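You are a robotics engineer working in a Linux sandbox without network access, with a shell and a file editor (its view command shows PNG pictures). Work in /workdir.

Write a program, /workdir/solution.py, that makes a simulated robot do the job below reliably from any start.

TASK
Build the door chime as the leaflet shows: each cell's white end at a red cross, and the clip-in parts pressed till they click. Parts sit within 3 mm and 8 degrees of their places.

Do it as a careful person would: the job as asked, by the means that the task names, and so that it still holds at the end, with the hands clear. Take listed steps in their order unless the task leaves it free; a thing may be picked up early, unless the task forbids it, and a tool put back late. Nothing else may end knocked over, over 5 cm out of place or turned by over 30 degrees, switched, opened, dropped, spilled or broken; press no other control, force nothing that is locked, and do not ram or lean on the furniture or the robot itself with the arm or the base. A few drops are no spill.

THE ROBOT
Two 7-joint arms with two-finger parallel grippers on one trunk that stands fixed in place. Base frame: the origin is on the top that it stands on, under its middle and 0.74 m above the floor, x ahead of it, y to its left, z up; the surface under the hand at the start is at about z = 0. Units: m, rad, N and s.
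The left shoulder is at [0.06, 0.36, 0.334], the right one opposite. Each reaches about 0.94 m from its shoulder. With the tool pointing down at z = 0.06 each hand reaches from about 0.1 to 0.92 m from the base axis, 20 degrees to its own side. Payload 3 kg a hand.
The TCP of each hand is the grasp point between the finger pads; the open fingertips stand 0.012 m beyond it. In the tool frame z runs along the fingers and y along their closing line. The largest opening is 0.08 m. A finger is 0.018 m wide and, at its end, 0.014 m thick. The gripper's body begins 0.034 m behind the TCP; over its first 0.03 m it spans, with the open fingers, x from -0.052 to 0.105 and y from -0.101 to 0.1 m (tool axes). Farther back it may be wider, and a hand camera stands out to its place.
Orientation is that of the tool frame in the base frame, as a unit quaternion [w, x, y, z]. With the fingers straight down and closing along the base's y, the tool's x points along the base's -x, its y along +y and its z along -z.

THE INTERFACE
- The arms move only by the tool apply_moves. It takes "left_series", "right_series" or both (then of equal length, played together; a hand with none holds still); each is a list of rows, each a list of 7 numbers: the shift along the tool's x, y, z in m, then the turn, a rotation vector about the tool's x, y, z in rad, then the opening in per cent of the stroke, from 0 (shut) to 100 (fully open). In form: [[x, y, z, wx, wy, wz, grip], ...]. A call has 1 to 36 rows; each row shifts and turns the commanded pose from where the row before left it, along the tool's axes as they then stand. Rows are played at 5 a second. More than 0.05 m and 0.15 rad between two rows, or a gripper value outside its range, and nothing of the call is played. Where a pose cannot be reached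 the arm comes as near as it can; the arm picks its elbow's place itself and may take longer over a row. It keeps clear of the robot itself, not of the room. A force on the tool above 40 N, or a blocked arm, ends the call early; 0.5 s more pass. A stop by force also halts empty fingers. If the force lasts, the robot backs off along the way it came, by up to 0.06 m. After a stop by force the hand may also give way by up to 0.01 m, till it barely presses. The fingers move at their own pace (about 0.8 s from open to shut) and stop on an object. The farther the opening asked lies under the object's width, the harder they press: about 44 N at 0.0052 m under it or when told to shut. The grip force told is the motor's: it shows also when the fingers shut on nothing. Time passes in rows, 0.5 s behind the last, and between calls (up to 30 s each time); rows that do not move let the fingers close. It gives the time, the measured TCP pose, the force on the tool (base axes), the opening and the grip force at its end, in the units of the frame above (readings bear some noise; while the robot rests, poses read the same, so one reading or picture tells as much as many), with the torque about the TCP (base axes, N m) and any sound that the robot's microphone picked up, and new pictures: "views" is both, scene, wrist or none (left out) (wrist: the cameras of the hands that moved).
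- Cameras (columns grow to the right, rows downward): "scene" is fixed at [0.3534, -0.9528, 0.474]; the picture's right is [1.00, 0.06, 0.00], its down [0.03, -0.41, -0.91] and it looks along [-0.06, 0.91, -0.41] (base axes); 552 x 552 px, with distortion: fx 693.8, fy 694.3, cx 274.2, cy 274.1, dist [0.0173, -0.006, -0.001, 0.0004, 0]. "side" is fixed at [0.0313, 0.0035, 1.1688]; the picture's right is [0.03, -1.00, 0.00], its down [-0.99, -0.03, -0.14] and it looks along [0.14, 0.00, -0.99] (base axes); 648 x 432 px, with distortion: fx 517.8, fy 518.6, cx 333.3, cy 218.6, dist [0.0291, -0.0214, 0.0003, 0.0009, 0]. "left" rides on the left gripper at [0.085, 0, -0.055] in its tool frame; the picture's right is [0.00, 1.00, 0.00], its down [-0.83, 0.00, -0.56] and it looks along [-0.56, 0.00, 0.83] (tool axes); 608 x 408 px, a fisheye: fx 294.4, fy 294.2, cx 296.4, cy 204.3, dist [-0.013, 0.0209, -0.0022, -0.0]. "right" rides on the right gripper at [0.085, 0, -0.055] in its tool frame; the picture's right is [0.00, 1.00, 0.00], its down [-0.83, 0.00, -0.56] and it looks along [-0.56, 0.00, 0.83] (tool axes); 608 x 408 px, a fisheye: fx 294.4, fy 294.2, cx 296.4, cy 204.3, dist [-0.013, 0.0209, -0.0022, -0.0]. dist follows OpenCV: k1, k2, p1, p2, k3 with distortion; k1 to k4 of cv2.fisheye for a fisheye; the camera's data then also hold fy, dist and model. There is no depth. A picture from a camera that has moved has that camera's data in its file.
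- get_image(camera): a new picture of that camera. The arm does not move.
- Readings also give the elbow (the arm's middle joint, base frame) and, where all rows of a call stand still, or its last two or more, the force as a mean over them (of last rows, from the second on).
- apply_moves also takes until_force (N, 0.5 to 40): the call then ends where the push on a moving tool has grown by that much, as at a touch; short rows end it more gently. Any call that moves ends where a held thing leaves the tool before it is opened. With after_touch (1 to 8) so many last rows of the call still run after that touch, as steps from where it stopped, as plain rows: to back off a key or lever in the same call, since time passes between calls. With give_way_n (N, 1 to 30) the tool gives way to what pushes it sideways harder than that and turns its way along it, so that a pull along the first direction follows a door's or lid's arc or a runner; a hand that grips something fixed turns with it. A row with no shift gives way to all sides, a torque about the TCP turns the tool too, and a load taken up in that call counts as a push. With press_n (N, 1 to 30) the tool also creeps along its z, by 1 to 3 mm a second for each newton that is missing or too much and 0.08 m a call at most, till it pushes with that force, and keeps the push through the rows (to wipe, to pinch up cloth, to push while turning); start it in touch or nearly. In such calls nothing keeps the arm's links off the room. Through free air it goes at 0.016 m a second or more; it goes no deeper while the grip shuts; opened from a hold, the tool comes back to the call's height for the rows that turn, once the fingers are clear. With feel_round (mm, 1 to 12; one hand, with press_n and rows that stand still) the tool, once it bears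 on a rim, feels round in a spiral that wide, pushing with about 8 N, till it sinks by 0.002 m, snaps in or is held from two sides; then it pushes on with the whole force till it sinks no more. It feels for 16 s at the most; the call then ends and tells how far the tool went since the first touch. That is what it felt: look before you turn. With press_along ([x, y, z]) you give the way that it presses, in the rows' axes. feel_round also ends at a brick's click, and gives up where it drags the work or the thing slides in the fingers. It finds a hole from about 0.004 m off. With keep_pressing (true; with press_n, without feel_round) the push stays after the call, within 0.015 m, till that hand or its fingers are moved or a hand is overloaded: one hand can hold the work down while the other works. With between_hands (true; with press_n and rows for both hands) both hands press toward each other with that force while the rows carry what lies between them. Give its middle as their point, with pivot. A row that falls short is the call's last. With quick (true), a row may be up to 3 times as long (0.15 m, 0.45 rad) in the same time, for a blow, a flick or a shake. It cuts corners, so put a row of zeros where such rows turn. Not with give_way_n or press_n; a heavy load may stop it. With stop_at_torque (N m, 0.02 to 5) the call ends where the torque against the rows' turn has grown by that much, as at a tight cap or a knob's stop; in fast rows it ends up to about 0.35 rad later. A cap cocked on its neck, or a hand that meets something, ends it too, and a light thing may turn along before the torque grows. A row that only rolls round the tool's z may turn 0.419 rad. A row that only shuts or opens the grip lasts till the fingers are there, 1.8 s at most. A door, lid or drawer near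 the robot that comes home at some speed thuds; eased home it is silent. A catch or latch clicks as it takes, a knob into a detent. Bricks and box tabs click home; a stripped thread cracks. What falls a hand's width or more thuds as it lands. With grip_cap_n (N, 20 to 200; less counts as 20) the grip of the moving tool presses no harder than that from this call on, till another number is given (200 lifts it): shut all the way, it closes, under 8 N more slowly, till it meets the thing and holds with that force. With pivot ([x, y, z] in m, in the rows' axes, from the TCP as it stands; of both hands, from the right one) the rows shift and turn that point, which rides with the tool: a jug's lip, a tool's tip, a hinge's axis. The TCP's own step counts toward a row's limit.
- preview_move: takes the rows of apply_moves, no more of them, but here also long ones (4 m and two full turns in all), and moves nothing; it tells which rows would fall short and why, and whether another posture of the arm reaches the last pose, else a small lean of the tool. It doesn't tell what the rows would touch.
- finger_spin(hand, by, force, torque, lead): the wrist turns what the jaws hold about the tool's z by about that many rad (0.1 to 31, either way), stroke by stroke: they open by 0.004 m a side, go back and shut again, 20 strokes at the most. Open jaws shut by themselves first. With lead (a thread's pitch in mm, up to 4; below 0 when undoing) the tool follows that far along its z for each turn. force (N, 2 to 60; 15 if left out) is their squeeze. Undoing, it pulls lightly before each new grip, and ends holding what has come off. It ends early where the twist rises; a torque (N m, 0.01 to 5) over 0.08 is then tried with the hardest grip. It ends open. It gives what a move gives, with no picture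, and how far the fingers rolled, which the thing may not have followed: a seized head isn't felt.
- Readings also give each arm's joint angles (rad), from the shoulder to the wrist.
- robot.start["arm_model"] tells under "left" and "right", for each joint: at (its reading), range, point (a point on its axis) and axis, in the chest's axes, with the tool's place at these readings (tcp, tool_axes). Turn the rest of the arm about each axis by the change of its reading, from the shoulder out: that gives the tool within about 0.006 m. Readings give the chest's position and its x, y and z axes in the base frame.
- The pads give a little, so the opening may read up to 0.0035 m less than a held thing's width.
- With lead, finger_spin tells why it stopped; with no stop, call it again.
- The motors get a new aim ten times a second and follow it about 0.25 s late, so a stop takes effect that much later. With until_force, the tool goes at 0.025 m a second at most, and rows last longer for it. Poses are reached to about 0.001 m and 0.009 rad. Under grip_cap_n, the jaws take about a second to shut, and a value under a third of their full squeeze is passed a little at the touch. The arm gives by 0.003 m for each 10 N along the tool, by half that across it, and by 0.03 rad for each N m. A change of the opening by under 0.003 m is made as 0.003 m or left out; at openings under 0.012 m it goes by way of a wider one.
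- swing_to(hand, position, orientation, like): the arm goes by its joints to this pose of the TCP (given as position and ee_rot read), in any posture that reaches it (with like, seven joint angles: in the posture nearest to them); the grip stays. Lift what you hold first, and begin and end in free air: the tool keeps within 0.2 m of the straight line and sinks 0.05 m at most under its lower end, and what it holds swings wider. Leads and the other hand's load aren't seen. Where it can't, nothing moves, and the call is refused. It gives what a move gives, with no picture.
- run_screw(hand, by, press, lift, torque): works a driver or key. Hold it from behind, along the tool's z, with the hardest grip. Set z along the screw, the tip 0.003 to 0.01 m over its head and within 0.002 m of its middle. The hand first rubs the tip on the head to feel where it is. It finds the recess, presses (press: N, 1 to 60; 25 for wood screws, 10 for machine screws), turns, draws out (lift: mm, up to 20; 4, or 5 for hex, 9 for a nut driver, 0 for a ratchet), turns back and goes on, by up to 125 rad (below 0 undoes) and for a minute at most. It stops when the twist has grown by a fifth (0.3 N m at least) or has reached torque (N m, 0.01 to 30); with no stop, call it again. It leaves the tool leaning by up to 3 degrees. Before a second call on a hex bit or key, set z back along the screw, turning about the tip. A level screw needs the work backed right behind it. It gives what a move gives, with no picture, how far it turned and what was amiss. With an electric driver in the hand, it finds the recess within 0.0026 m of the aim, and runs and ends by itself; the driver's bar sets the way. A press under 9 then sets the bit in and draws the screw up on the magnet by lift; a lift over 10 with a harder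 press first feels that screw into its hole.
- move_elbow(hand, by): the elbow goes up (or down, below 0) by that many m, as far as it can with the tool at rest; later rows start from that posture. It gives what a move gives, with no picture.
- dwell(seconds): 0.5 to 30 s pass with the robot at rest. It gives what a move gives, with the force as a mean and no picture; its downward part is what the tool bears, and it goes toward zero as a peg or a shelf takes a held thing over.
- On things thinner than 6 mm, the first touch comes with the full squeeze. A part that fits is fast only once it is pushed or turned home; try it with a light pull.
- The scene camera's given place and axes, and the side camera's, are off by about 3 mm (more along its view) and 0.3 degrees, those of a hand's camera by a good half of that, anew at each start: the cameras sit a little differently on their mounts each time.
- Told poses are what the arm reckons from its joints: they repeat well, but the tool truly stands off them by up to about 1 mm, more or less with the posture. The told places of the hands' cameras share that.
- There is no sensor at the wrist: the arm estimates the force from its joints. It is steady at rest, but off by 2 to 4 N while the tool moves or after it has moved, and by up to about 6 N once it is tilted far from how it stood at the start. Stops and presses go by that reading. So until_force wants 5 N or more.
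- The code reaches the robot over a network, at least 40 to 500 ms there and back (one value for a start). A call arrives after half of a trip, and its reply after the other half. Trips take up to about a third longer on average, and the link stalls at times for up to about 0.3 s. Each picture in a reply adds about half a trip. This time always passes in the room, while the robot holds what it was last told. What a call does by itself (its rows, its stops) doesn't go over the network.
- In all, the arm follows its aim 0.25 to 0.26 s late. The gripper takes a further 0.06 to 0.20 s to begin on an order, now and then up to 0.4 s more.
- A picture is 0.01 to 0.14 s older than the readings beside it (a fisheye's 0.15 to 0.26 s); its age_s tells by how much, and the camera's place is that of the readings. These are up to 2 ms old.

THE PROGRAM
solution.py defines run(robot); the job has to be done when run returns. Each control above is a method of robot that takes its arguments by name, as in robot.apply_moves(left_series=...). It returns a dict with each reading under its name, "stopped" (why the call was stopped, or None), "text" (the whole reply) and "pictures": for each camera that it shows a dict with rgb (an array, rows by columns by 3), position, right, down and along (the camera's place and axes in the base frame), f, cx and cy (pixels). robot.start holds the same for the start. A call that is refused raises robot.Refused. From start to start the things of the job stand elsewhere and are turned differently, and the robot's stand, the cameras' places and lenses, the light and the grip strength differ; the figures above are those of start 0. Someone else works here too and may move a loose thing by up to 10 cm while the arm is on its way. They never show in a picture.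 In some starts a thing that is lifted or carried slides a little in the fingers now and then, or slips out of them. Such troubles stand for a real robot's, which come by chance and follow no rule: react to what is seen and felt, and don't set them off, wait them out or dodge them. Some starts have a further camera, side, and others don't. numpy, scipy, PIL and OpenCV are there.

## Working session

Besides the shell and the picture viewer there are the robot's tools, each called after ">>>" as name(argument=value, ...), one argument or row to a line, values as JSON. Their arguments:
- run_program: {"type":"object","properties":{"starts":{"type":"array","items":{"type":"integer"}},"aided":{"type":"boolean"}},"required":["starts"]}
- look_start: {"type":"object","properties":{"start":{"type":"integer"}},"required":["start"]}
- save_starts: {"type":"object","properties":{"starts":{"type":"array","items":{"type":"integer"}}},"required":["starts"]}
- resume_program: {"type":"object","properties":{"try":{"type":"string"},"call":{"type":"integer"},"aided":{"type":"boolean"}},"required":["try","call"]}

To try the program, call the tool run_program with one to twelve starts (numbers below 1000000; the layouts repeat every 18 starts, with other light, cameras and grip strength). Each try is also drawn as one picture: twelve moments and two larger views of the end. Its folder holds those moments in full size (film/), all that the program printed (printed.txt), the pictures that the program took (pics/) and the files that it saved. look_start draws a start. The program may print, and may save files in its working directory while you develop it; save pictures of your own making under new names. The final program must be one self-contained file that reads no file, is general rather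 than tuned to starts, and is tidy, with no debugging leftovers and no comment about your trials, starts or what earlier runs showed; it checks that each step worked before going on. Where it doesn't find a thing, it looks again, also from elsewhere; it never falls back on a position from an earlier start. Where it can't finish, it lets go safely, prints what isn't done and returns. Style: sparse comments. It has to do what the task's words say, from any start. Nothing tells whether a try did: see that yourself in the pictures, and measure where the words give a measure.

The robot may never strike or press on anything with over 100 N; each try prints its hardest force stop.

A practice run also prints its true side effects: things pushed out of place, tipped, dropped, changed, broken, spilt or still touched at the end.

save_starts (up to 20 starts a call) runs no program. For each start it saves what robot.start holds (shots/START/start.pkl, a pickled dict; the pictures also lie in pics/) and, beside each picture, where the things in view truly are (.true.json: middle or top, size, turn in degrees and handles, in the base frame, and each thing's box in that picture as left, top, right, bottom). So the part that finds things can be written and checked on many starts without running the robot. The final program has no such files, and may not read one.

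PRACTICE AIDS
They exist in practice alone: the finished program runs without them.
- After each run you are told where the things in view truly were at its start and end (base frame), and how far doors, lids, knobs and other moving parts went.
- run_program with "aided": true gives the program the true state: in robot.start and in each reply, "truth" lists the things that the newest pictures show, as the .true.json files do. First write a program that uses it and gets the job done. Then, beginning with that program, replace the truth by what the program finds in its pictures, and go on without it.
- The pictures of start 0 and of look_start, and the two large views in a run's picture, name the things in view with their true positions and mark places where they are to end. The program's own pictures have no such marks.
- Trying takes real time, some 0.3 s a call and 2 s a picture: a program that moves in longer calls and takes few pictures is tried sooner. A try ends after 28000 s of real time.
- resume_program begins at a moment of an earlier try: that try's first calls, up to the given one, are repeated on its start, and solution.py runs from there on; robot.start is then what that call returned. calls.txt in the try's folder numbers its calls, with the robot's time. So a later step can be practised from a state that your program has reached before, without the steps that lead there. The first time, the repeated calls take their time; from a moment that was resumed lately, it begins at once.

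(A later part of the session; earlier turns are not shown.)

```bash
cd /workdir; cat ed.py; cat > e1.py <<'E'
from ed import sub
# travel: after a glide that fell short, swing
sub('f_move.py','''        for attempt in range(4):
            way = self.straight_way(room, hover, goal)
            if way is None:''','''        for attempt in range(4):
            way = None if attempt else self.straight_way(room, hover, goal)
            if way is None:''')
# easy: elbow not nearly folded
sub('f_move.py','''    easy: only such as are neither twisted nor close to the robot itself, and only if there are several."""
    chain = room.chain
    angles = chain.postures(goal)
    angles = angles[(chain.slack(angles) > room.slack + 0.04) & ~(easy & (twist(angles) > 0))]
    if not len(angles) or (easy and hand.carried(goal[None]).gaps(TRUNK).min() < BERTH + 5 * MM):
        return []
''','''    easy: only if there are several that are neither twisted nor close to the robot itself, and none is nearly folded."""
    chain = room.chain
    angles = chain.postures(goal)
    if easy:
        angles = angles[twist(angles) <= 0]
        if angles[:, 3].min(initial=0) < FOLDED - 0.08 or hand.carried(goal[None]).gaps(TRUNK).min() < BERTH + 5 * MM:
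            return []
    angles = angles[chain.slack(angles) > room.slack + 0.04]
    if not len(angles):
        return []
''')
sub('i_plan.py','''        key = (arm.side, tool.round(4).tobytes(), opening)
''','''        key = (arm.side, tool.round(4).tobytes(), opening, easy and self.easy)
''')
sub('i_plan.py','''len(entries(room, tool, RISE, hand, easy=easy and self.easy)) > 0''','''len(entries(room, tool, RISE, hand, easy=key[-1])) > 0''')
sub('i_plan.py','''        for tips in ((0,), (6, -6, 9, -9)):
''','''        for tips, easy in itertools.product(((0,), (6, -6, 9, -9)), (True, False)):
''')
sub('i_plan.py','''grip.width + 4 * MM, 0.5 * MM, False)]''','''grip.width + 4 * MM, 0.5 * MM, easy)]''')
sub('i_plan.py','''    def seatings(self, place):''','''    def grasps(self, arm, pose, grip):
        """Whether the arm gets at the part in that pose, with nothing else between the fingers."""
        tool = pose @ grip.pose
        return (hand_boxes(grip.span + MM).carried(tool[None]).gaps(self.rooms[arm].detail).min() > 0
                and self.reaches(arm, tool, grip.opening))

    def seatings(self, place):''')
sub('i_plan.py','''if upright and self.reaches(move.arm, pose @ move.grip.pose, move.grip.opening))
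            ups = [up for up in sorted(AXES, key=lambda up: turns_needed(self.kind, tuple(up))) if turns_needed(self.kind, tuple(up)) < spare]
''','''if upright and self.grasps(move.arm, pose, move.grip))
            ups = sorted((up for up in AXES if turns_needed(self.kind, tuple(up)) < spare),
                         key=lambda up: (turns_needed(self.kind, tuple(up)), self.kind.body @ np.abs(up)))
''')
sub('i_plan.py','''                 if self.reaches(arm, pose @ grip.pose, grip.opening))''','''                 if self.grasps(arm, pose, grip))''')
# second hold on the coil's foot
sub('b_models.py','''    first; seat_grip: the closing axis and the height of the grasp point for putting it in; let_go: how far above
    its seat it is released."""

    def __init__(self, name, prisms, paint, body, rests, seat_grip, bevel=0.0, reversible=True, clips=True, let_go=0.0):
''','''    first; seat_grip: the closing axis and the height of the grasp point for putting it in; let_go: how far above
    its seat it is released; foot: a second box by which it can be taken."""

    def __init__(self, name, prisms, paint, body, rests, seat_grip, bevel=0.0, reversible=True, clips=True, let_go=0.0, foot=None):
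''')
sub('b_models.py','''[frame(axes=yawed(np.pi))]
''','''[frame(axes=yawed(np.pi))]
        self.foot = foot and Kind(name, prisms, paint, foot, rests, seat_grip)
''')
sub('b_models.py','''"copper", (12, 26, 16.25), (EX, EZ, -EZ), (0, 24))''','''"copper", (12, 26, 16.25), (EX, EZ, -EZ), (0, 24), foot=(12, 30, 3.3))''')
sub('g_grips.py','''    return [grip for grip in grips if grip]


@functools.cache
def shifting_grips''','''    grips = [grip for grip in grips if grip]
    return turning_grips(kind.foot, tuple(up), tuple(new_up)) if kind.foot and not grips else grips


@functools.cache
def shifting_grips''')
E
python e1.py; cat > x.py <<'E'
from dev import *
for k in KIT:
    if k in BARS: continue
    for up in k.rests:
        print(k.name,up,turns_needed(k,tuple(up)),{str(a.astype(int)):len(turning_grips(k,tuple(up),tuple(a))) for a in AXES if abs(a@up)<.5},'shift',len(shifting_grips(k,tuple(up),(0,0,0))),len(shifting_grips(k,tuple(up),(35,0,0))))
for g in turning_grips(COIL,(0,0,-1),(1,0,0)): print(g.pose[:3,3]*1e3,g.pose[:3,2],g.width,g.opening)
E
python x.py
```

```text
def sub(f,a,b,n=1):
    f='/workdir/src/'+f; s=open(f).read(); assert s.count(a)>=1,(f,a); open(f,'w').write(s.replace(a,b) if n==0 else s.replace(a,b,n))
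coil [1. 0. 0.] 1 {'[0 1 0]': 4, '[ 0 -1  0]': 4, '[0 0 1]': 3, '[ 0  0 -1]': 3} shift 4 4
coil [0. 0. 1.] 0 {'[1 0 0]': 3, '[-1  0  0]': 3, '[0 1 0]': 5, '[ 0 -1  0]': 5} shift 4 4
coil [-0. -0. -1.] 2 {'[1 0 0]': 3, '[-1  0  0]': 3, '[0 1 0]': 5, '[ 0 -1  0]': 5} shift 2 2
terminal block [1. 0. 0.] 1 {'[0 1 0]': 3, '[ 0 -1  0]': 3, '[0 0 1]': 2, '[ 0  0 -1]': 2} shift 4 4
terminal block [0. 0. 1.] 0 {'[1 0 0]': 2, '[-1  0  0]': 2, '[0 1 0]': 3, '[ 0 -1  0]': 3} shift 4 4
terminal block [-0. -0. -1.] 2 {'[1 0 0]': 2, '[-1  0  0]': 2, '[0 1 0]': 3, '[ 0 -1  0]': 3} shift 4 4
terminal block [0. 1. 0.] 1 {'[1 0 0]': 3, '[-1  0  0]': 3, '[0 0 1]': 3, '[ 0  0 -1]': 3} shift 4 4
cell [0. 0. 1.] 0 {'[1 0 0]': 3, '[-1  0  0]': 3, '[0 1 0]': 2, '[ 0 -1  0]': 2} shift 4 4
cell [1. 0. 0.] 1 {'[0 1 0]': 3, '[ 0 -1  0]': 3, '[0 0 1]': 3, '[ 0  0 -1]': 3} shift 4 4
cell [-1. -0. -0.] 1 {'[0 1 0]': 3, '[ 0 -1  0]': 3, '[0 0 1]': 3, '[ 0  0 -1]': 3} shift 4 4
strap [0. 0. 1.] 0 {'[1 0 0]': 0, '[-1  0  0]': 0, '[0 1 0]': 3, '[ 0 -1  0]': 3} shift 4 4
strap [1. 0. 0.] 2 {'[0 1 0]': 4, '[ 0 -1  0]': 4, '[0 0 1]': 0, '[ 0  0 -1]': 0} shift 4 4
strap [0. 1. 0.] 1 {'[1 0 0]': 4, '[-1  0  0]': 4, '[0 0 1]': 3, '[ 0  0 -1]': 3} shift 4 4
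long resonator [0. 1. 0.] 2 {'[1 0 0]': 4, '[-1  0  0]': 4, '[0 0 1]': 0, '[ 0  0 -1]': 0} shift 2 2
long resonator [0. 0. 1.] 0 {'[1 0 0]': 5, '[-1  0  0]': 5, '[0 1 0]': 0, '[ 0 -1  0]': 0} shift 2 2
long resonator [1. 0. 0.] 1 {'[0 1 0]': 4, '[ 0 -1  0]': 4, '[0 0 1]': 5, '[ 0  0 -1]': 5} shift 4 4
long resonator [-0. -0. -1.] 2 {'[1 0 0]': 5, '[-1  0  0]': 5, '[0 1 0]': 0, '[ 0 -1  0]': 0} shift 2 2
short resonator [0. 1. 0.] 1 {'[1 0 0]': 4, '[-1  0  0]': 4, '[0 0 1]': 3, '[ 0  0 -1]': 3} shift 4 4
short resonator [0. 0. 1.] 0 {'[1 0 0]': 5, '[-1  0  0]': 5, '[0 1 0]': 3, '[ 0 -1  0]': 3} shift 4 4
short resonator [1. 0. 0.] 1 {'[0 1 0]': 4, '[ 0 -1  0]': 4, '[0 0 1]': 5, '[ 0  0 -1]': 5} shift 4 4
short resonator [-0. -0. -1.] 2 {'[1 0 0]': 5, '[-1  0  0]': 5, '[0 1 0]': 3, '[ 0 -1  0]': 3} shift 4 4
bar mount [1. 0. 0.] 1 {'[0 1 0]': 2, '[ 0 -1  0]': 2, '[0 0 1]': 2, '[ 0  0 -1]': 2} shift 4 4
bar mount [0. 0. 1.] 0 {'[1 0 0]': 2, '[-1  0  0]': 2, '[0 1 0]': 2, '[ 0 -1  0]': 2} shift 4 4
bar mount [0. 1. 0.] 1 {'[1 0 0]': 2, '[-1  0  0]': 2, '[0 0 1]': 2, '[ 0  0 -1]': 2} shift 4 4
bar mount [-0. -0. -1.] 2 {'[1 0 0]': 2, '[-1  0  0]': 2, '[0 1 0]': 2, '[ 0 -1  0]': 2} shift 4 4
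[ 7.29  0.   -0.14] [-0.57 -0.    0.82] 0.06 0.072
[6.88 0.   0.92] [-0.82 -0.    0.57] 0.06 0.072
[ 5.66  0.   -5.19] [-0.71 -0.    0.71] 0.06 0.072
```

```bash
cd /workdir; cat > e1.py <<'E'
from ed import sub
sub('j_work.py','''        hand = hand_boxes(0.08)
        for (distance, lean), arm in itertools.product(stances, arms or self.arms_for(point)):
            room, away = self.room(arm, planning=True), point - arm.chain.base[:3, 3]
            handy = np.arctan2(away[1], away[0]) if arm.parked() else heading(arm.pose)
            handy = handy if facing is None else facing + np.pi * round((handy - facing) / np.pi)
            for turn in np.radians([0, 30, -30, 60, -60, 90, -90, 135, -135, 180]):
                tool = aimed(point, distance, lean, handy + turn)
                if (all(gap(tool, view.tool)[1] > 1.0 for view in unlike) and room.tool_gaps(tool[None], hand)[0] > 0.02
                        and entries(room, tool, 0.0, hand, easy=True)):
                    arm.opening = 0.08
                    return self.go(arm, tool)
        raise Trouble("no camera can be brought there")
''','''        def outlooks():
            hand = hand_boxes(0.08)
            for (distance, lean), arm in itertools.product(stances, arms or self.arms_for(point)):
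                room, away = self.room(arm, planning=True), point - arm.chain.base[:3, 3]
                handy = np.arctan2(away[1], away[0]) if arm.parked() else heading(arm.pose)
                handy = handy if facing is None else facing + np.pi * round((handy - facing) / np.pi)
                for turn in np.radians([0, 30, -30, 60, -60, 90, -90, 135, -135, 180]):
                    tool = aimed(point, distance, lean, handy + turn)
                    if (all(gap(tool, view.tool)[1] > 1.0 for view in unlike) and room.tool_gaps(tool[None], hand)[0] > 0.02
                            and entries(room, tool, 0.0, hand, easy=True)):
                        yield arm, tool
                        break
        for arm, tool in itertools.islice(outlooks(), 3):
            with contextlib.suppress(Trouble):
                arm.opening = 0.08
                return self.go(arm, tool)
        raise Trouble("no camera can be brought there")
''')
sub('j_work.py','''        views, place = [], part.centre
        if part.kind in BARS:''','''        views, place, seen = [], part.centre, False
        if part.kind in BARS:''')
sub('j_work.py','''                part.kind, part.pose, part.sigma = sighting.kind, sighting.pose, sighting.sigma
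                part.checked = len(views) == 3 or (sighting.lead > 0.04 and len(views) > (sighting.sigma is ASKEW))
''','''                part.kind, part.pose, part.sigma, seen = sighting.kind, sighting.pose, sighting.sigma, True
                part.checked, place = sighting.lead > 0.04 and len(views) > (sighting.sigma is ASKEW), part.centre
            part.checked |= seen and len(views) == 3 and part in self.loose
''')
sub('h_bench.py','''                    sight = place - views[-1].pose[:3, 3]
                    middle = place + sight * (floor + 0.015 - place[2]) / sight[2]
                    sighting = identify(views, kind, middle, self.scene(without), floor, sigma, without and without.pose)
''','''                    sighting = identify(views, kind, place, self.scene(without), floor, sigma, without and without.pose)
''')
sub('c_wfind.py','''    """Tries every way in which the part can lie at that place; the last view leads. A tie goes to how it lay before."""
    patches = [Patch(view, kind, place, others) for view in views]
    guesses = []
    for up in kind.rests:
        found = patches[-1].slide([kind.resting(up, yaw, place, floor) for yaw in np.arange(0, 360, 10) * DEG])
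''','''    """Tries every way in which the part can lie where the last view shows that place. A tie goes to how it lay before."""
    def at(height):
        sight = place - views[-1].pose[:3, 3]
        return place + sight * (floor + height - place[2]) / sight[2]
    patches = [Patch(view, kind, at(0.015), others) for view in views]
    guesses = []
    for up in kind.rests:
        found = patches[-1].slide([kind.resting(up, yaw, at(kind.body @ np.abs(up)), floor) for yaw in np.arange(0, 360, 10) * DEG])
''')
sub('j_work.py','''        if not max(grip.width - 4 * MM, 0.5 * MM) < arm.width < grip.span + 1.5 * MM:
''','''        widest = grip.width + 2 * MM if self.on_plate(part.centre) else grip.span + 1.5 * MM
        if not max(grip.width - 4 * MM, 0.5 * MM) < arm.width < widest:
''')
sub('j_work.py','''            self.check_hold(part, view, 2 * MM)
        arm.rise(RISE)
''','''            self.check_hold(part, view, 2 * MM)
        if arm.play(line(arm.pose, shifted(arm.pose, RISE * EZ), 0.03, ease=True))["stopped"]:
            if self.still_holds(arm):
                arm.lower(goal)
                self.let_go(arm, grip.opening)
            raise Trouble(f"the {part.kind.name} did not come along")
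''')
sub('h_bench.py','''    def supports(self, kind, place):
        """The heights at which a part may lie there, each with how level it then lies."""
        foot = place[None] * [1, 1, 0]
        if bulk_box(PLATE, self.plate).distances(foot).min() == 0:
''','''    def on_plate(self, place):
        return bulk_box(PLATE, self.plate).distances(place[None] * [1, 1, 0] + MM * EZ).min() == 0

    def supports(self, kind, place):
        """The heights at which a part may lie there, each with how level it then lies."""
        foot = place[None] * [1, 1, 0]
        if self.on_plate(place):
''')
sub('j_work.py','''        for arm in self.arms_for(self.plate[:3, 3]):
            room = self.room(arm, planning=True)
            for tool in sorted(tools,''','''        for easy, arm in itertools.product((True, False), self.arms_for(self.plate[:3, 3])):
            room = self.room(arm, planning=True)
            for tool in sorted(tools,''')
sub('j_work.py','''entries(room, near, 0.03, hand):''','''entries(room, near, 0.03, hand, easy=easy):''')
sub('j_work.py','''        for _ in range(24):
            self.last_aim = None''','''        for _ in range(40):
            self.last_aim = None''')
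sub('j_work.py','''troubles > 8''','''troubles > 14''')
sub('f_move.py','''                poses = poses[::-2][::-1]
''','''                poses = poses if self.held and len(poses) < 36 else poses[::-2][::-1]
''')
E
python e1.py; grep -n "FORCED\|PRINT" runs/023_start81/log.txt | cut -c1-150
```

```text
101: 303.6 FORCED DROP cell 0.917 (364.8 -114.4 89.8 mm)
103: 306.2 PRINT forced drop; trying again
115: 332.8 PRINT the fingers did not get the cell; trying again
151: 391.2 PRINT the strap has slid in the fingers; trying again
192: 490.8 PRINT the long resonator is not where it was; trying again
198: 502.6 PRINT the long resonator is not where it was; trying again
211: 537.4 PRINT the long resonator is not where it was; trying again
219: 549.3 PRINT the long resonator is not where it was; trying again
226: 566.9 PRINT the long resonator is not where it was; trying again
235: 602.3 PRINT the long resonator is not where it was; trying again
244: 636.8 PRINT the long resonator is not where it was; trying again
253: 670.0 PRINT the long resonator is not where it was; trying again
262: 706.0 PRINT the long resonator is not where it was; trying again
263: 706.0 PRINT GAVE UP 6 the long resonator is not where it was
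404:1033.2 PRINT the bar mount has slipped out of the fingers; trying again
445:1118.8 FORCED DROP short tone bar 0.173 (495.7 233.5 86.8 mm)
447:1121.0 PRINT forced drop; trying again
453:1132.3 PRINT no hand gets at the fallen short tone bar; trying again
454:1135.0 PRINT no hand gets at the fallen short tone bar; trying again
455:1136.0 PRINT no hand gets at the fallen short tone bar; trying again
456:1136.9 PRINT no hand gets at the fallen short tone bar; trying again
457:1137.8 PRINT no hand gets at the fallen short tone bar; trying again
458:1138.7 PRINT no hand gets at the fallen short tone bar; trying again
459:1139.6 PRINT no hand gets at the fallen short tone bar; trying again
460:1140.5 PRINT no hand gets at the fallen short tone bar; trying again
461:1140.5 PRINT GAVE UP 13 no hand gets at the fallen short tone bar
462:1141.4 PRINT left: ['long resonator', 'short tone bar']
```

```bash
cd /workdir; W=200 ./l2.sh 023_start81 440 710 | head -70
```

```text
 440.0 at part [-0.1 -0.3 0.4 mm | 0.3 -0.1 -0.0 deg]
 441.5 width -0.0008
 461.5 put [-0.1 0.2 1.1 mm | 0.7 0.5 -0.2 deg]   [v062] r
 463.7 move long resonator right (449.8 -539.6 10.1 mm) (0 1 0) -> (441.5 -525.3 42.0 mm) (1 0 0) False
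 468.6 locate [-2.2 2.9 -0.0 mm | 0.0 -0.0 -0.2 deg] 0.882   [v063] r
 471.6 at part [0.0 0.2 -0.3 mm | 0.3 0.4 0.2 deg]
 472.8 width -0.0006
 482.9 put [-0.2 -0.9 0.4 mm | -0.1 0.0 0.1 deg]   [v064] r
 484.7 move long resonator right (449.8 -540.9 42.0 mm) (1 0 0) -> (450.0 -540.0 0.0 mm) (0 0 1) False
 490.8 locate [6.1 -4.3 -0.0 mm | 0.0 0.0 -5.6 deg] 0.0575   [v065] r
 490.8 PRINT the long resonator is not where it was; trying again
 497.1 inspect long resonator None   [v067] r
 502.6 inspect long resonator None   [v068] r
 502.6 PRINT the long resonator is not where it was; trying again
 504.7 inspect long resonator <long resonator (0 1 0) 0.972 0.226 0.066 False>   [v069] r
 504.7 move long resonator right (423.7 -495.5 10.1 mm) (0 1 0) -> (441.5 -525.3 42.0 mm) (1 0 0) False
 510.4 locate [-0.7 0.3 0.0 mm | -0.0 0.0 -0.1 deg] 0.889   [v070] r
 513.4 at part [-0.5 -0.0 -0.4 mm | -0.0 0.2 0.1 deg]
 514.6 width -0.0004
 524.9 put [0.5 -0.0 0.3 mm | -0.1 -0.0 -0.1 deg]   [v071] r
 526.5 move long resonator right (450.5 -540.0 42.0 mm) (1 0 0) -> (450.0 -540.0 0.0 mm) (0 0 1) False
 537.4 locate [0.5 0.2 -0.0 mm | -0.0 0.0 0.6 deg] 0.0112   [v072] r
 537.4 PRINT the long resonator is not where it was; trying again
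 543.2 inspect long resonator None   [v074] r
 546.2 inspect long resonator None   [v075] r
 549.3 inspect long resonator None   [v076] r
 549.3 PRINT the long resonator is not where it was; trying again
 553.3 inspect long resonator <long resonator (1 0 0) 0.93 0.146 4.2e-06 False>   [v077] r
 558.8 inspect long resonator <long resonator (1 0 0) 0.932 0.143 6.06e-05 False>   [v078] r
 566.9 inspect long resonator None   [v079] r
 566.9 PRINT the long resonator is not where it was; trying again
 588.8 inspect long resonator <long resonator (1 0 0) 1 0.151 0 False>   [v082] r
 594.2 inspect long resonator <long resonator (1 0 0) 0.852 0.15 6.33e-13 False>   [v083] r
 602.3 inspect long resonator None   [v084] r
 602.3 PRINT the long resonator is not where it was; trying again
 623.1 inspect long resonator <long resonator (1 0 0) 1 0.153 0 False>   [v087] r
 628.7 inspect long resonator <long resonator (1 0 0) 0.945 0.155 1.99e-10 False>   [v088] r
 636.8 inspect long resonator None   [v089] r
 636.8 PRINT the long resonator is not where it was; trying again
 656.5 inspect long resonator <long resonator (1 0 0) 1 0.153 0 False>   [v092] r
 661.9 inspect long resonator <long resonator (1 0 0) 0.976 0.15 1.81e-10 False>   [v093] r
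 670.0 inspect long resonator None   [v094] r
 670.0 PRINT the long resonator is not where it was; trying again
 692.5 inspect long resonator <long resonator (1 0 0) 0.992 0.166 0 False>   [v097] r
 697.9 inspect long resonator <long resonator (1 0 0) 0.866 0.162 1.63e-10 False>   [v098] r
 706.0 inspect long resonator None   [v099] r
 706.0 PRINT the long resonator is not where it was; trying again
 706.0 PRINT GAVE UP 6 the long resonator is not where it was
```

```bash
cd /workdir; python show2.py 023s81:64,65,72,74,77,79; cat > x.py <<'E'
from dev import *
k=LONG_RESONATOR
for fs in ([74],[74,75],[74,75,76],[77],[77,78],[77,78,79],[82,83,84],[67],[67,68]):
    vs=[loadv(f'runs/023_start81/v{i:03d}.pkl') for i in fs]; d=vs[-1].d
    idx=[i for i,(n,p) in enumerate(d['loose']) if n==k.name]
    place=apply(d['loose'][idx[0]][1],k.centre)
    s=identify(vs,k,place,scene_of(vs[-1],idx[0]))
    print(fs,place*1e3,s and (up_axis(s.pose),apply(s.pose,k.centre)*1e3,round(s.quality,2),round(s.match,3),round(s.lead,3)), vs[-1].pose[:3,3]*1e3)
E
python x.py
```

```text
[74] [ 450.47 -540.05   42.  ] None [ 465.95 -568.75  241.18]
[74, 75] [ 450.47 -540.05   42.  ] None [ 432.39 -566.9   240.48]
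[74, 75, 76] [ 450.47 -540.05   42.  ] (array([1., 0., 0.]), array([ 467.96, -529.7 ,   42.  ]), 0.23, np.float64(-0.044), np.float64(244481.447)) [ 418.54 -538.95  240.76]
[77] [ 465.1  -531.78   42.  ] (array([1., 0., 0.]), array([ 465.8 , -531.84,   42.  ]), 0.93, np.float64(0.149), np.float64(0.0)) [ 420.63 -453.02  174.72]
[77, 78] [ 465.8  -531.84   42.  ] (array([1., 0., 0.]), array([ 465.23, -531.42,   42.  ]), 0.93, np.float64(0.145), np.float64(0.0)) [ 509.08 -610.33  175.76]
[77, 78, 79] [ 465.23 -531.41   42.  ] (array([1., 0., 0.]), array([ 464.01, -532.07,   42.  ]), 0.54, np.float64(0.092), np.float64(1.315)) [ 497.06 -534.23  240.14]
[82, 83, 84] [ 465.34 -531.6    42.  ] (array([1., 0., 0.]), array([ 456.76, -536.58,   42.  ]), 0.24, np.float64(-0.042), np.float64(379175.888)) [ 498.88 -533.71  240.34]
[67] [ 449.81 -540.87   42.  ] None [ 493.68 -619.1   175.15]
[67, 68] [ 449.81 -540.87   42.  ] None [ 405.86 -461.97  175.  ]
```

View /workdir/v/a.png

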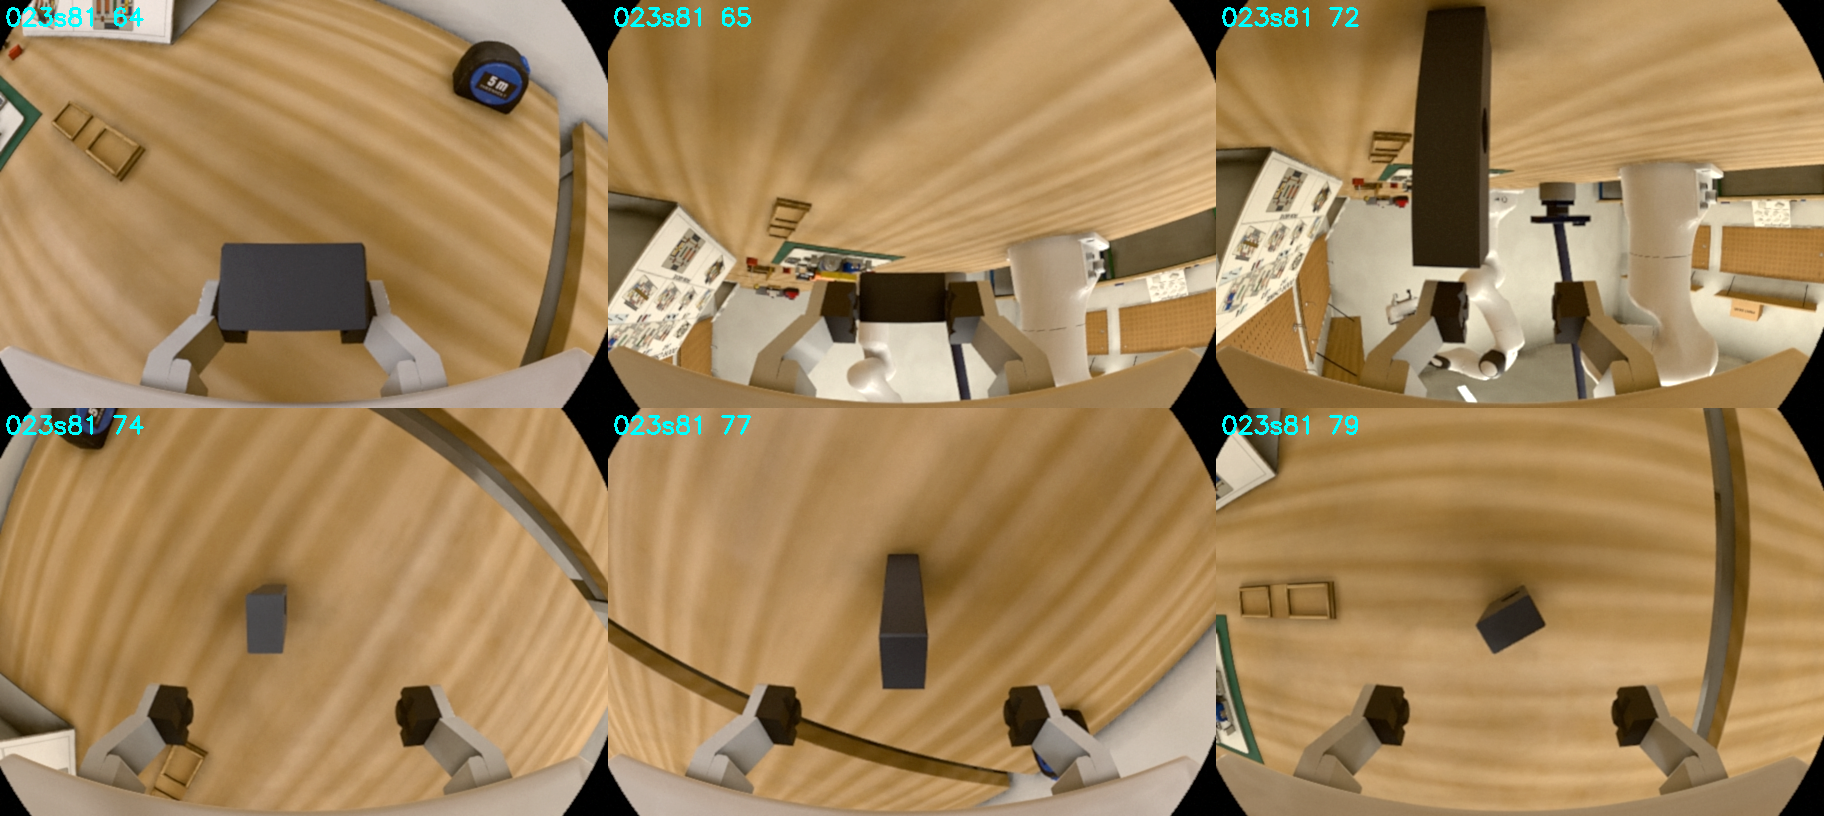

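```bash
cd /workdir; cat > x.py <<'E'
from dev import *
k=LONG_RESONATOR
for fs in (74,79):
    v=loadv(f'runs/023_start81/v{fs:03d}.pkl'); d=v.d
    idx=[i for i,(n,p) in enumerate(d['loose']) if n==k.name]; print([n for n,p in d['loose']])
    place=apply(d['loose'][idx[0]][1],k.centre); print(v.project(place), v.project(np.array([.465,-.5315,.084])))
    P=Patch(v,k,place,scene_of(v,idx[0]))
    for up in k.rests:
        f=P.slide([k.resting(up,y,place) for y in np.arange(0,360,10)*DEG]); g,p=max(f,key=lambda a:a[0]); print(up,g,apply(p,k.centre)*1e3)
    px=v.project(np.array([.465,-.5315,.084])).astype(int); print(v.image[px[1],px[0]], tone(v.image[px[1],px[0]])-tone(SHADES[GREY,0]))
    save(f'v/p{fs}.png',cv2.resize(np.hstack([P.gains(SHADES[GREY,0]).reshape(64,64),P.background.reshape(64,64),P.seen.reshape(64,64)*.4])*300+128,None,fx=4,fy=4,interpolation=0)[...,None].repeat(3,2))
E
python x.py
```

```text
['short tone bar', 'long tone bar', 'bar mount', 'bar mount', 'bar mount', 'bar mount', 'short resonator', 'long resonator', 'long resonator']
[294.45 204.23] [263.3  216.86]
[0. 1. 0.] -80.75533617600587 [ 471.06 -533.13   10.05]
[0. 0. 1.] -40.138319234941676 [ 473.14 -536.87   17.  ]
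[1. 0. 0.] -9.965681440944628 [ 467.12 -530.44   42.  ]
[-0. -0. -1.] -40.138319234941676 [ 473.14 -536.87   17.  ]
[65. 63. 63.] [-0.09 -0.13 -0.15]
['short tone bar', 'long tone bar', 'bar mount', 'bar mount', 'bar mount', 'bar mount', 'short resonator', 'long resonator']
[293.7  204.33] [292.73 217.05]
[0. 1. 0.] -50.33815650671596 [ 467.4  -535.67   10.05]
[0. 0. 1.] -32.561207532394036 [ 469.55 -537.79   17.  ]
[1. 0. 0.] 6.296142673816469 [ 458.72 -533.57   42.  ]
[-0. -0. -1.] -32.485476561832414 [ 469.55 -537.79   17.  ]
[37. 32. 25.] [-0.22 -0.35 -0.53]
```

```bash
cd /workdir; grep -n "headroom" src/*.py | head -3; grep -c "def outlooks" src/j_work.py; cat > e1.py <<'E'
from ed import sub
sub('h_bench.py','''    def distance(self, place):
''','''    def headroom(self, tool):
        """How far a tool has to rise from that pose for its fingers to be clear of the part."""
        return max(RISE, apply(self.pose, self.kind.shape.corners)[:, 2].max() + 0.03 - tool[2, 3])

    def distance(self, place):
''')
sub('j_work.py','''        view = self.go(arm, planned @ grip.pose, RISE)
''','''        view = self.go(arm, planned @ grip.pose, part.headroom(planned @ grip.pose))
''')
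sub('j_work.py','''            arm.rise(RISE, grip.opening)
''','''            arm.rise(part.headroom(arm.pose), grip.opening)
''')
sub('j_work.py','''        return arm.rise(RISE, opening, look)
''','''        return arm.rise(part.headroom(arm.pose), opening, look)
''')
sub('j_work.py','''CLOSE = ((0.16, 0), (0.2, 25),''','''CLOSE = ((0.16, 0), (0.21, 0), (0.2, 25),''')
sub('j_work.py','''self.look(part.centre, CLOSE[1:])''','''self.look(part.centre, CLOSE[2:])''')
sub('j_work.py','''                    if (all(gap(tool, view.tool)[1] > 1.0 for view in unlike) and room.tool_gaps(tool[None], hand)[0] > 0.02
                            and entries(room, tool, 0.0, hand, easy=True)):
''','''                    fresh = all(gap(tool, view.tool)[1] > 1.0 for view in unlike)
                    fresh &= len(unlike) != 1 or abs(np.sin(heading(tool) - heading(unlike[0].tool))) > 0.6
                    if fresh and room.tool_gaps(tool[None], hand)[0] > 0.02 and entries(room, tool, 0.0, hand, easy=True):
''')
E
python e1.py; ./build.sh exp/log.py; export OMP_NUM_THREADS=1; (python pt.py l "range(0,9)" > /tmp/pt1.txt &  python pt.py l "range(9,18)" > /tmp/pt2.txt; wait); cat /tmp/pt1.txt /tmp/pt2.txt
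```

```text
1
2273 solution.py
0 3 2 3 1 1 2 4 * 3 3 * FAIL:bar mount@[293. 220.] d272 move 1 seatings 0 3 3 1 1  cpu 16
1 2 3 3 1 1 1 3 3 3 3 2 3 2 1  cpu 9
2 3 2 * 4 3 3 2 * 4 3 * 4 3 3 3 1 1  cpu 300
3 2 4 2 1 1 1 3 3 3 3 2 * 4 1 1  cpu 8
4 2 2 3 1 1 2 4 3 3 3 3 3 1 1  cpu 7
5 3 3 3 1 1 1 3 3 3 2 3 3 2 1  cpu 10
6 3 2 3 1 1 2 4 3 3 3 3 * 2 1 1  cpu 6
7 2 3 3 1 1 1 3 3 3 3 2 2 1 1  cpu 5
8 3 3 3 * 1 * 1 2 3 3 * * 3 3 3 3 1 1  cpu 143
9 2 2 3 1 1 1 4 2 3 3 3 3 1 1  cpu 11
10 3 3 3 1 1 1 3 3 * 4 * FAIL:bar mount@[380. 388.] d321 move 1 seatings 0 3 3 1 1  cpu 15
11 3 3 3 1 2 2 3 3 3 2 3 2 1 1  cpu 12
12 3 2 3 1 1 1 4 3 3 3 3 3 1 1  cpu 7
13 2 3 3 1 1 1 3 3 3 3 2 3 1 1  cpu 5
14 2 3 4 1 1 2 3 3 3 3 2 2 1 1  cpu 5
15 3 3 2 1 1 1 4 4 3 3 3 3 1 1  cpu 6
16 3 3 3 1 1 1 3 3 3 3 3 3 1 1  cpu 6
17 2 3 3 1 1 2 3 3 3 3 3 3 1 1  cpu 6
```

```bash
cd /workdir; export OMP_NUM_THREADS=1; mv src src_new; cp -r src_bak8 src; python -c "import dev"; (python pt.py l "range(0,9)" > /tmp/pt3.txt & sleep 2;  python pt.py l "range(9,18)" > /tmp/pt4.txt; wait); rm -r src; mv src_new src; cat /tmp/pt3.txt /tmp/pt4.txt; for r in 022_start54 022_start55 022_start56 022_start57 022_start61 022_start62 022_start65 022_start66 022_start68; do echo $r $(grep -c " move " runs/$r/log.txt) $(tail -1 runs/$r/log.txt | cut -c1-8); done
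```

```text
0 3 2 3 1 1 2 4 * 3 3 * FAIL:bar mount@[293. 220.] d272 move 1 seatings 0 3 3 1 1  cpu 13
1 2 3 3 1 1 1 3 3 3 3 2 3 1 1  cpu 5
2 3 2 3 1 1 1 3 3 3 3 3 3 1 1  cpu 7
3 2 4 2 1 1 1 3 3 3 3 2 * 4 1 1  cpu 10
4 2 2 3 1 1 2 4 3 3 3 3 3 1 1  cpu 8
5 3 3 3 1 1 1 3 3 3 2 3 3 1 1  cpu 7
6 3 2 3 1 1 2 4 3 3 3 3 * 2 1 1  cpu 7
7 2 3 3 1 1 1 3 3 3 3 2 2 1 1  cpu 5
8 3 3 3 1 1 2 3 3 3 3 3 3 1 1  cpu 17
9 2 2 3 1 1 1 4 2 3 3 3 3 1 1  cpu 8
10 3 3 3 1 1 1 3 3 * 3 * FAIL:bar mount@[380. 388.] d321 move 1 seatings 0 3 3 1 1  cpu 11
11 3 3 3 1 1 2 3 3 3 2 3 2 1 1  cpu 6
12 3 2 3 1 1 1 4 3 3 3 3 3 1 1  cpu 6
13 2 3 3 1 1 1 3 3 3 3 2 3 1 1  cpu 6
14 2 3 4 1 1 2 3 3 3 3 2 2 1 1  cpu 6
15 3 3 2 1 1 1 4 4 3 3 3 3 1 1  cpu 6
16 3 3 3 1 1 1 3 3 3 3 3 3 1 1  cpu 6
17 2 3 3 1 1 2 3 3 3 3 3 3 1 1  cpu 6
022_start54 34 1141.4 P
022_start55 36 1259.1 P
022_start56 40 1336.5 P
022_start57 31 965.0 P
022_start61 32 1135.5 P
022_start62 34 1125.2 P
022_start65 32 1036.4 P
022_start66 33 933.4 P
022_start68 30 1022.6 P
```

```bash
cd /workdir; cat > x.py <<'E'
import re,glob,numpy as np,pickle
rows=[]
for f in sorted(glob.glob('runs/02[123]_*/log.txt')):
    L=open(f).read().split('\n')
    idx=[i for i,l in enumerate(L) if re.match(r'\s*[\d.]+ move ',l)]+[len(L)]
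    for a,b in zip(idx,idx[1:]):
        m=re.match(r'\s*([\d.]+) move (.*) (left|right) \((\S+) (\S+) \S+ mm\).*-> \((\S+) (\S+) (\S+) mm\) .* (True|False)',L[a])
        if not m: continue
        y0=360 if m[3]=='left' else -360
        r=np.hypot(float(m[6])-60,float(m[7])-y0); r0=np.hypot(float(m[4])-60,float(m[5])-y0)
        seg=L[a:b]; pushes=sum(' push 15' in l or 'bar down' in l for l in seg); pr=[l.split('PRINT')[1][:50] for l in seg if 'PRINT' in l and 'built' not in l and 'left:' not in l]
        if m[9]=='True' and r<335 and pushes:
            v=[re.search(r'\[v(\d+)\]',l)[1] for l in seg[:[i for i,l in enumerate(seg) if ' push 15' in l or 'bar down' in l][0]] if '[v' in l][-1]
            q=pickle.load(open(f.replace('log.txt',f'v{v}.pkl'),'rb')).get('angles')
            rows.append((r,f[5:16],m[1],m[2],m[3],pushes,pr[:1],None if q is None else q.round(2).tolist()))
for r in sorted(rows): print('%.0f'%r[0],*r[1:])
E
python x.py | head -70
```

```text
248 023_start59 1326.7 bar mount left 1 [] [0.27, 0.24, -0.79, -2.7, -2.57, 3.46, 2.09]
250 022_start59 909.2 long resonator left 2 [] [1.8, -0.25, -2.2, -2.7, 2.49, 3.49, -1.37]
250 023_start59 1089.6 long resonator left 1 [] [-1.72, 0.48, 1.36, -2.8, 2.0, 3.66, -0.87]
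250 022_start55 591.6 long resonator left 1 [] [-1.32, 0.25, 0.92, -2.7, 2.52, 3.49, -1.4]
250 022_start55 995.8 bar mount left 1 [] [-1.0, 0.26, 0.81, -2.69, 2.55, 3.47, 0.37]
252 023_start73 1079.3 bar mount left 2 [] [0.29, 0.26, -0.81, -2.69, -2.54, 3.48, 2.06]
253 023_start73 770.0 long resonator left 2 [] [-1.34, 0.26, 0.93, -2.7, 2.5, 3.5, -1.38]
255 022_start56 937.8 bar mount right 2 [] [1.33, 0.25, -0.71, -2.66, -2.65, 3.47, 0.17]
259 022_start56 390.5 cell right 1 [] [-0.47, 0.41, 1.29, -2.74, 2.17, 3.62, -1.41]
260 022_start62 444.0 cell right 1 [] [-0.41, 0.37, 1.24, -2.72, 2.24, 3.6, -1.46]
272 023_start59 1527.1 long tone bar left 2 [' forced drop; trying again'] [-1.14, 0.24, 0.91, -2.68, 2.61, 3.51, -1.3]
273 022_start55 1159.6 long tone bar left 3 [] [-1.29, 0.22, 0.98, -2.64, 2.67, 3.56, -1.46]
277 022_start56 442.0 strap right 1 [] [1.2, 0.25, -0.77, -2.58, -2.7, 3.56, 0.05]
278 022_start62 528.1 strap right 1 [] [-0.22, 0.28, 0.94, -2.6, 2.57, 3.58, 1.24]
279 021_start8/ 236.9 long resonator right 1 [] [1.89, 0.42, -1.14, -2.67, -2.18, 3.62, -1.69]
279 022_start56 534.5 long resonator right 2 [] [1.9, 0.44, -1.16, -2.67, -2.17, 3.63, -1.69]
281 022_start62 627.4 long resonator right 1 [] [1.94, 0.45, -1.19, -2.67, -2.14, 3.65, -1.72]
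291 023_start59 188.4 coil left 8 [' the coil does not go into its place; trying again'] [1.78, 0.13, -1.77, -3.01, 0.7, 2.94, 2.46]
292 023_start73 359.8 coil left 2 [] [1.78, 0.16, -1.76, -3.0, 0.74, 2.91, -0.7]
293 022_start56 336.1 cell right 1 [] [1.05, 0.29, -0.66, -2.53, -2.69, 3.55, 0.01]
296 022_start62 388.0 cell right 1 [] [1.06, 0.3, -0.66, -2.52, -2.68, 3.57, 0.01]
302 022_start65 324.0 cell right 3 [] [-0.05, 0.33, 0.69, -2.5, 2.65, 3.58, -2.08]
303 023_start59 1250.7 bar mount left 2 [] [1.06, 0.13, -1.56, -2.97, 0.66, 2.92, 1.99]
307 022_start55 328.1 coil left 1 [] [-0.08, -0.03, -0.31, -3.0, -0.06, 2.97, 2.81]
307 023_start73 988.8 bar mount left 3 [] [1.0, 0.11, -1.51, -2.97, 0.61, 2.95, 2.04]
307 023_start82 657.2 bar mount right 1 [] [1.02, -0.02, 0.1, -3.0, 0.0, 2.98, -2.02]
307 022_start59 651.1 coil left 1 [] [1.44, 0.16, -1.61, -2.96, 0.7, 2.9, -0.86]
308 023_start73 448.4 coil left 1 [] [1.41, 0.15, -1.59, -2.96, 0.71, 2.9, -0.87]
310 023_start82 389.9 strap right 1 [] [0.52, -0.13, 0.48, -3.0, 0.26, 2.87, -2.4]
315 022_start56 302.8 terminal block right 1 [] [0.2, -0.0, 0.55, -2.98, 0.04, 2.97, -2.42]
315 023_start74 293.2 terminal block right 2 [] [0.26, 0.01, 0.45, -2.97, -0.05, 2.99, -2.38]
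316 021_start8/ 169.3 terminal block right 1 [] [0.68, 0.0, 0.04, -2.98, -0.04, 2.98, -2.38]
317 023_start72 1010.0 bar mount left 2 [] [-0.56, 0.01, -0.55, -2.97, 0.03, 2.98, -1.14]
317 022_start62 345.2 terminal block right 1 [] [0.46, 0.0, 0.26, -2.97, -0.03, 2.98, -2.38]
317 022_start54 851.0 bar mount left 1 [] [-1.41, 0.0, 0.27, -2.97, -0.03, 2.98, -1.09]
321 022_start65 467.4 strap right 2 [] [0.58, -0.09, -0.11, -2.97, -0.01, 2.88, -2.66]
322 023_start82 321.2 cell right 3 [] [0.49, -0.04, 0.41, -2.96, 0.1, 2.93, -2.34]
326 022_start70 384.7 cell right 1 [] [0.7, -0.03, 0.18, -2.95, 0.04, 2.93, 0.85]
327 022_start55 415.0 terminal block left 1 [] [-0.1, 0.03, -0.39, -2.94, 0.04, 2.96, 2.61]
327 023_start59 854.2 terminal block left 2 [] [-0.14, 0.03, -0.36, -2.94, 0.04, 2.96, 2.61]
328 022_start66 298.8 cell right 3 [] [0.66, -0.04, -0.02, -2.95, 0.01, 2.91, 0.63]
328 023_start73 562.9 terminal block left 1 [] [0.15, 0.04, -0.63, -2.94, 0.07, 2.97, 2.59]
329 023_start85 388.6 cell right 2 [] [-0.03, -0.02, 0.68, -2.94, 0.05, 2.91, 0.61]
329 022_start61 325.5 cell right 6 [' the cell does not go into its place; trying again'] [0.26, -0.03, 0.39, -2.94, 0.05, 2.91, 0.61]
330 023_start70 895.1 bar mount right 2 [] [1.15, 0.03, -0.16, -2.93, 0.03, 2.96, -2.19]
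330 022_start61 398.9 cell right 1 [] [0.53, -0.03, 0.11, -2.94, 0.03, 2.9, -2.52]
330 022_start70 725.7 bar mount right 2 [] [1.15, 0.03, -0.16, -2.93, 0.02, 2.96, -2.17]
331 021_start16 186.7 bar mount right 1 [] [0.93, 0.04, 0.04, -2.93, -0.06, 2.97, -2.12]
```

```bash
cd /workdir; cat > e1.py <<'E'
from ed import sub
sub('f_move.py','''    easy: only if there are several that are neither twisted nor close to the robot itself, and none is nearly folded."""
    chain = room.chain
    angles = chain.postures(goal)
    if easy:
        angles = angles[twist(angles) <= 0]
        if angles[:, 3].min(initial=0) < FOLDED - 0.08 or hand.carried(goal[None]).gaps(TRUNK).min() < BERTH + 5 * MM:
            return []
    angles = angles[chain.slack(angles) > room.slack + 0.04]
    if not len(angles):
        return []
''','''    easy: only such as are neither twisted nor close to the robot itself, and only if there are several."""
    chain = room.chain
    angles = chain.postures(goal)
    usual = np.abs(angles[:, 4]) < 1.8
    if angles[usual, 3].min(initial=0) < chain.low[3] + 0.05:  # Among these postures the arm would drift to its elbow's stop.
        angles = angles[~usual]
    angles = angles[(chain.slack(angles) > room.slack + 0.04) & ~(easy & (twist(angles) > 0))]
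    if not len(angles) or (easy and hand.carried(goal[None]).gaps(TRUNK).min() < BERTH + 5 * MM):
        return []
''')
sub('i_plan.py','''        key = (arm.side, tool.round(4).tobytes(), opening, easy and self.easy)
''','''        key = (arm.side, tool.round(4).tobytes(), opening)
''')
sub('i_plan.py','''len(entries(room, tool, RISE, hand, easy=key[-1])) > 0''','''len(entries(room, tool, RISE, hand, easy=easy and self.easy)) > 0''')
sub('i_plan.py','''        for tips, easy in itertools.product(((0,), (6, -6, 9, -9)), (True, False)):
''','''        for tips in ((0,), (6, -6, 9, -9)):
''')
sub('i_plan.py','''grip.width + 4 * MM, 0.5 * MM, easy)]''','''grip.width + 4 * MM, 0.5 * MM, False)]''')
sub('j_work.py','''        for easy, arm in itertools.product((True, False), self.arms_for(self.plate[:3, 3])):
''','''        for arm in self.arms_for(self.plate[:3, 3]):
''')
sub('j_work.py','''entries(room, near, 0.03, hand, easy=easy):''','''entries(room, near, 0.03, hand):''')
E
python e1.py; export OMP_NUM_THREADS=1; python -c "import dev"; (python pt.py l "range(0,9)" > /tmp/pt1.txt & sleep 2; python pt.py l "range(9,18)" > /tmp/pt2.txt; wait); cat /tmp/pt1.txt /tmp/pt2.txt
```

```text
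0 3 2 3 1 1 2 4 * 3 3 * FAIL:bar mount@[293. 220.] d272 move 1 seatings 0 3 3 1 1  cpu 14
1 2 3 3 1 1 1 3 3 3 3 2 3 1 1  cpu 5
2 3 2 3 1 1 1 3 3 3 3 3 3 1 1  cpu 5
3 2 4 2 1 1 1 3 3 3 3 2 * 4 1 1  cpu 10
4 2 2 3 1 1 2 4 3 3 3 3 3 1 1  cpu 9
5 3 3 3 1 1 1 3 3 3 2 3 3 1 1  cpu 6
6 3 2 3 1 1 2 4 3 3 3 3 * 2 1 1  cpu 8
7 2 3 3 1 1 1 3 3 3 3 2 2 1 1  cpu 7
8 3 3 3 1 1 2 3 3 3 3 3 3 1 1  cpu 18
9 2 2 3 1 1 1 4 2 3 3 3 3 1 1  cpu 8
10 3 3 3 1 1 1 3 3 * 3 * FAIL:bar mount@[380. 388.] d321 move 1 seatings 0 3 3 1 1  cpu 11
11 3 3 3 1 1 2 3 3 3 2 3 2 1 1  cpu 5
12 3 2 3 1 1 1 4 3 3 3 3 3 1 1  cpu 8
13 2 3 3 1 1 1 3 3 3 3 2 3 1 1  cpu 6
14 2 3 4 1 1 2 3 3 3 3 2 2 1 1  cpu 6
15 3 3 2 1 1 1 4 4 3 3 3 3 1 1  cpu 7
16 3 3 3 1 1 1 3 3 3 3 3 3 1 1  cpu 8
17 2 3 3 1 1 2 3 3 3 3 3 3 1 1  cpu 7
```

```bash
cd /workdir; cat > pd.py <<'E'
"""planner test for dropped parts: python pd.py range"""
from pt import *
def case(seed):
    rng=np.random.default_rng(seed); b=bench(seed%18); n=rng.integers(12)
    for kind,place in STEPS[:n]:
        c=[p for p in b.loose if p.kind is kind]
        if c: b.loose.remove(c[0])
        b.seated.append((kind,place))
    kind,place=STEPS[n]; c=[p for p in b.loose if p.kind is kind]
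    part=c[0] if c else Part(kind,kind.resting(EZ,0,np.array([.4,0,0]))); b.loose+=[] if c else [part]; part.checked=True
    others=sum([bulk_box(o.kind.shape,o.pose) for o in b.loose if o is not part]+b.holders,bulk_box(PLATE,b.plate)+TRUNK+leaflet_boxes(b.leaflet))
    ends=[part.centre,b.plate[:3,3]]+b.spots(b.room(b.arms[0]),part.centre)[:2]
    while True:
        i,j=rng.choice(4,2,replace=False); at=ends[i]+(ends[j]-ends[i])*rng.random()+rng.normal(0,.07,3)
        up=kind.rests[rng.integers(len(kind.rests))]; q=kind.resting(up,rng.uniform(0,7),at)
        if bulk_box(kind.shape,q).gaps(others).min()>.002 and abs(at[1]-b.plate[1,3])<.68: break
    part.pose=q; t=time.process_time(); out=''; c0=part.centre
    for n in range(8):
        pl=Planner(b,part,easy=True); m=pl.toward(place)
        if not m: pl=Planner(b,part); m=pl.toward(place); out+='*'
        if not m:
            near=sorted([(round(o.distance(part.centre)*1e3),o.kind.name) for o in b.loose if o is not part])[:1]
            out+=' FAIL seatings %d trunk %.0f leaflet %.0f plate %.0f holder %.0f near %s'%(len(pl.last_moves),*[x.distances(part.centre[None]).min()*1e3 for x in(TRUNK,leaflet_boxes(b.leaflet),bulk_box(PLATE,b.plate),sum(b.holders[1:],b.holders[0]))],near); break
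        part.pose=m.pose; out+='m'
        if m.seat is not None: break
    return '%d %s %s %s %s cpu %.0f'%(seed,kind.name,up.astype(int),(c0[:2]*1e3).round(),out,time.process_time()-t)
if __name__=='__main__':
    for s in eval(sys.argv[1]): print(case(s),flush=True)
E
export OMP_NUM_THREADS=1; (timeout 500 python pd.py "range(0,400,2)" > /tmp/pd1.txt & sleep 2; timeout 500 python pd.py "range(1,400,2)" > /tmp/pd2.txt; wait); cat /tmp/pd1.txt /tmp/pd2.txt | wc -l; grep -h "FAIL" /tmp/pd?.txt; grep -h "\*" /tmp/pd?.txt | grep -v FAIL | wc -l; awk '$NF>15' /tmp/pd?.txt | grep -v FAIL
```

```text
400
246 bar mount [1 0 0] [480. 300.] * FAIL seatings 24 trunk 343 leaflet 204 plate 240 holder 36 near [(21, 'short tone bar')] cpu 4
358 bar mount [0 0 1] [419. 175.] * FAIL seatings 24 trunk 319 leaflet 131 plate 65 holder 21 near [(17, 'long tone bar')] cpu 2
65 terminal block [1 0 0] [ 673. -319.] * FAIL seatings 8 trunk 535 leaflet 21 plate 226 holder 181 near [(188, 'cell')] cpu 3
143 bar mount [0 1 0] [470. 276.] * FAIL seatings 8 trunk 336 leaflet 156 plate 165 holder 20 near [(19, 'long tone bar')] cpu 4
169 bar mount [ 0  0 -1] [476. 178.] * FAIL seatings 24 trunk 370 leaflet 138 plate 118 holder 14 near [(22, 'short tone bar')] cpu 5
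5
186 coil [ 0  0 -1] [  60. -208.] mmmm cpu 16
280 cell [-1  0  0] [ 431. -353.] *mm cpu 21
25 long resonator [0 0 1] [168. 453.] *mm cpu 17
```

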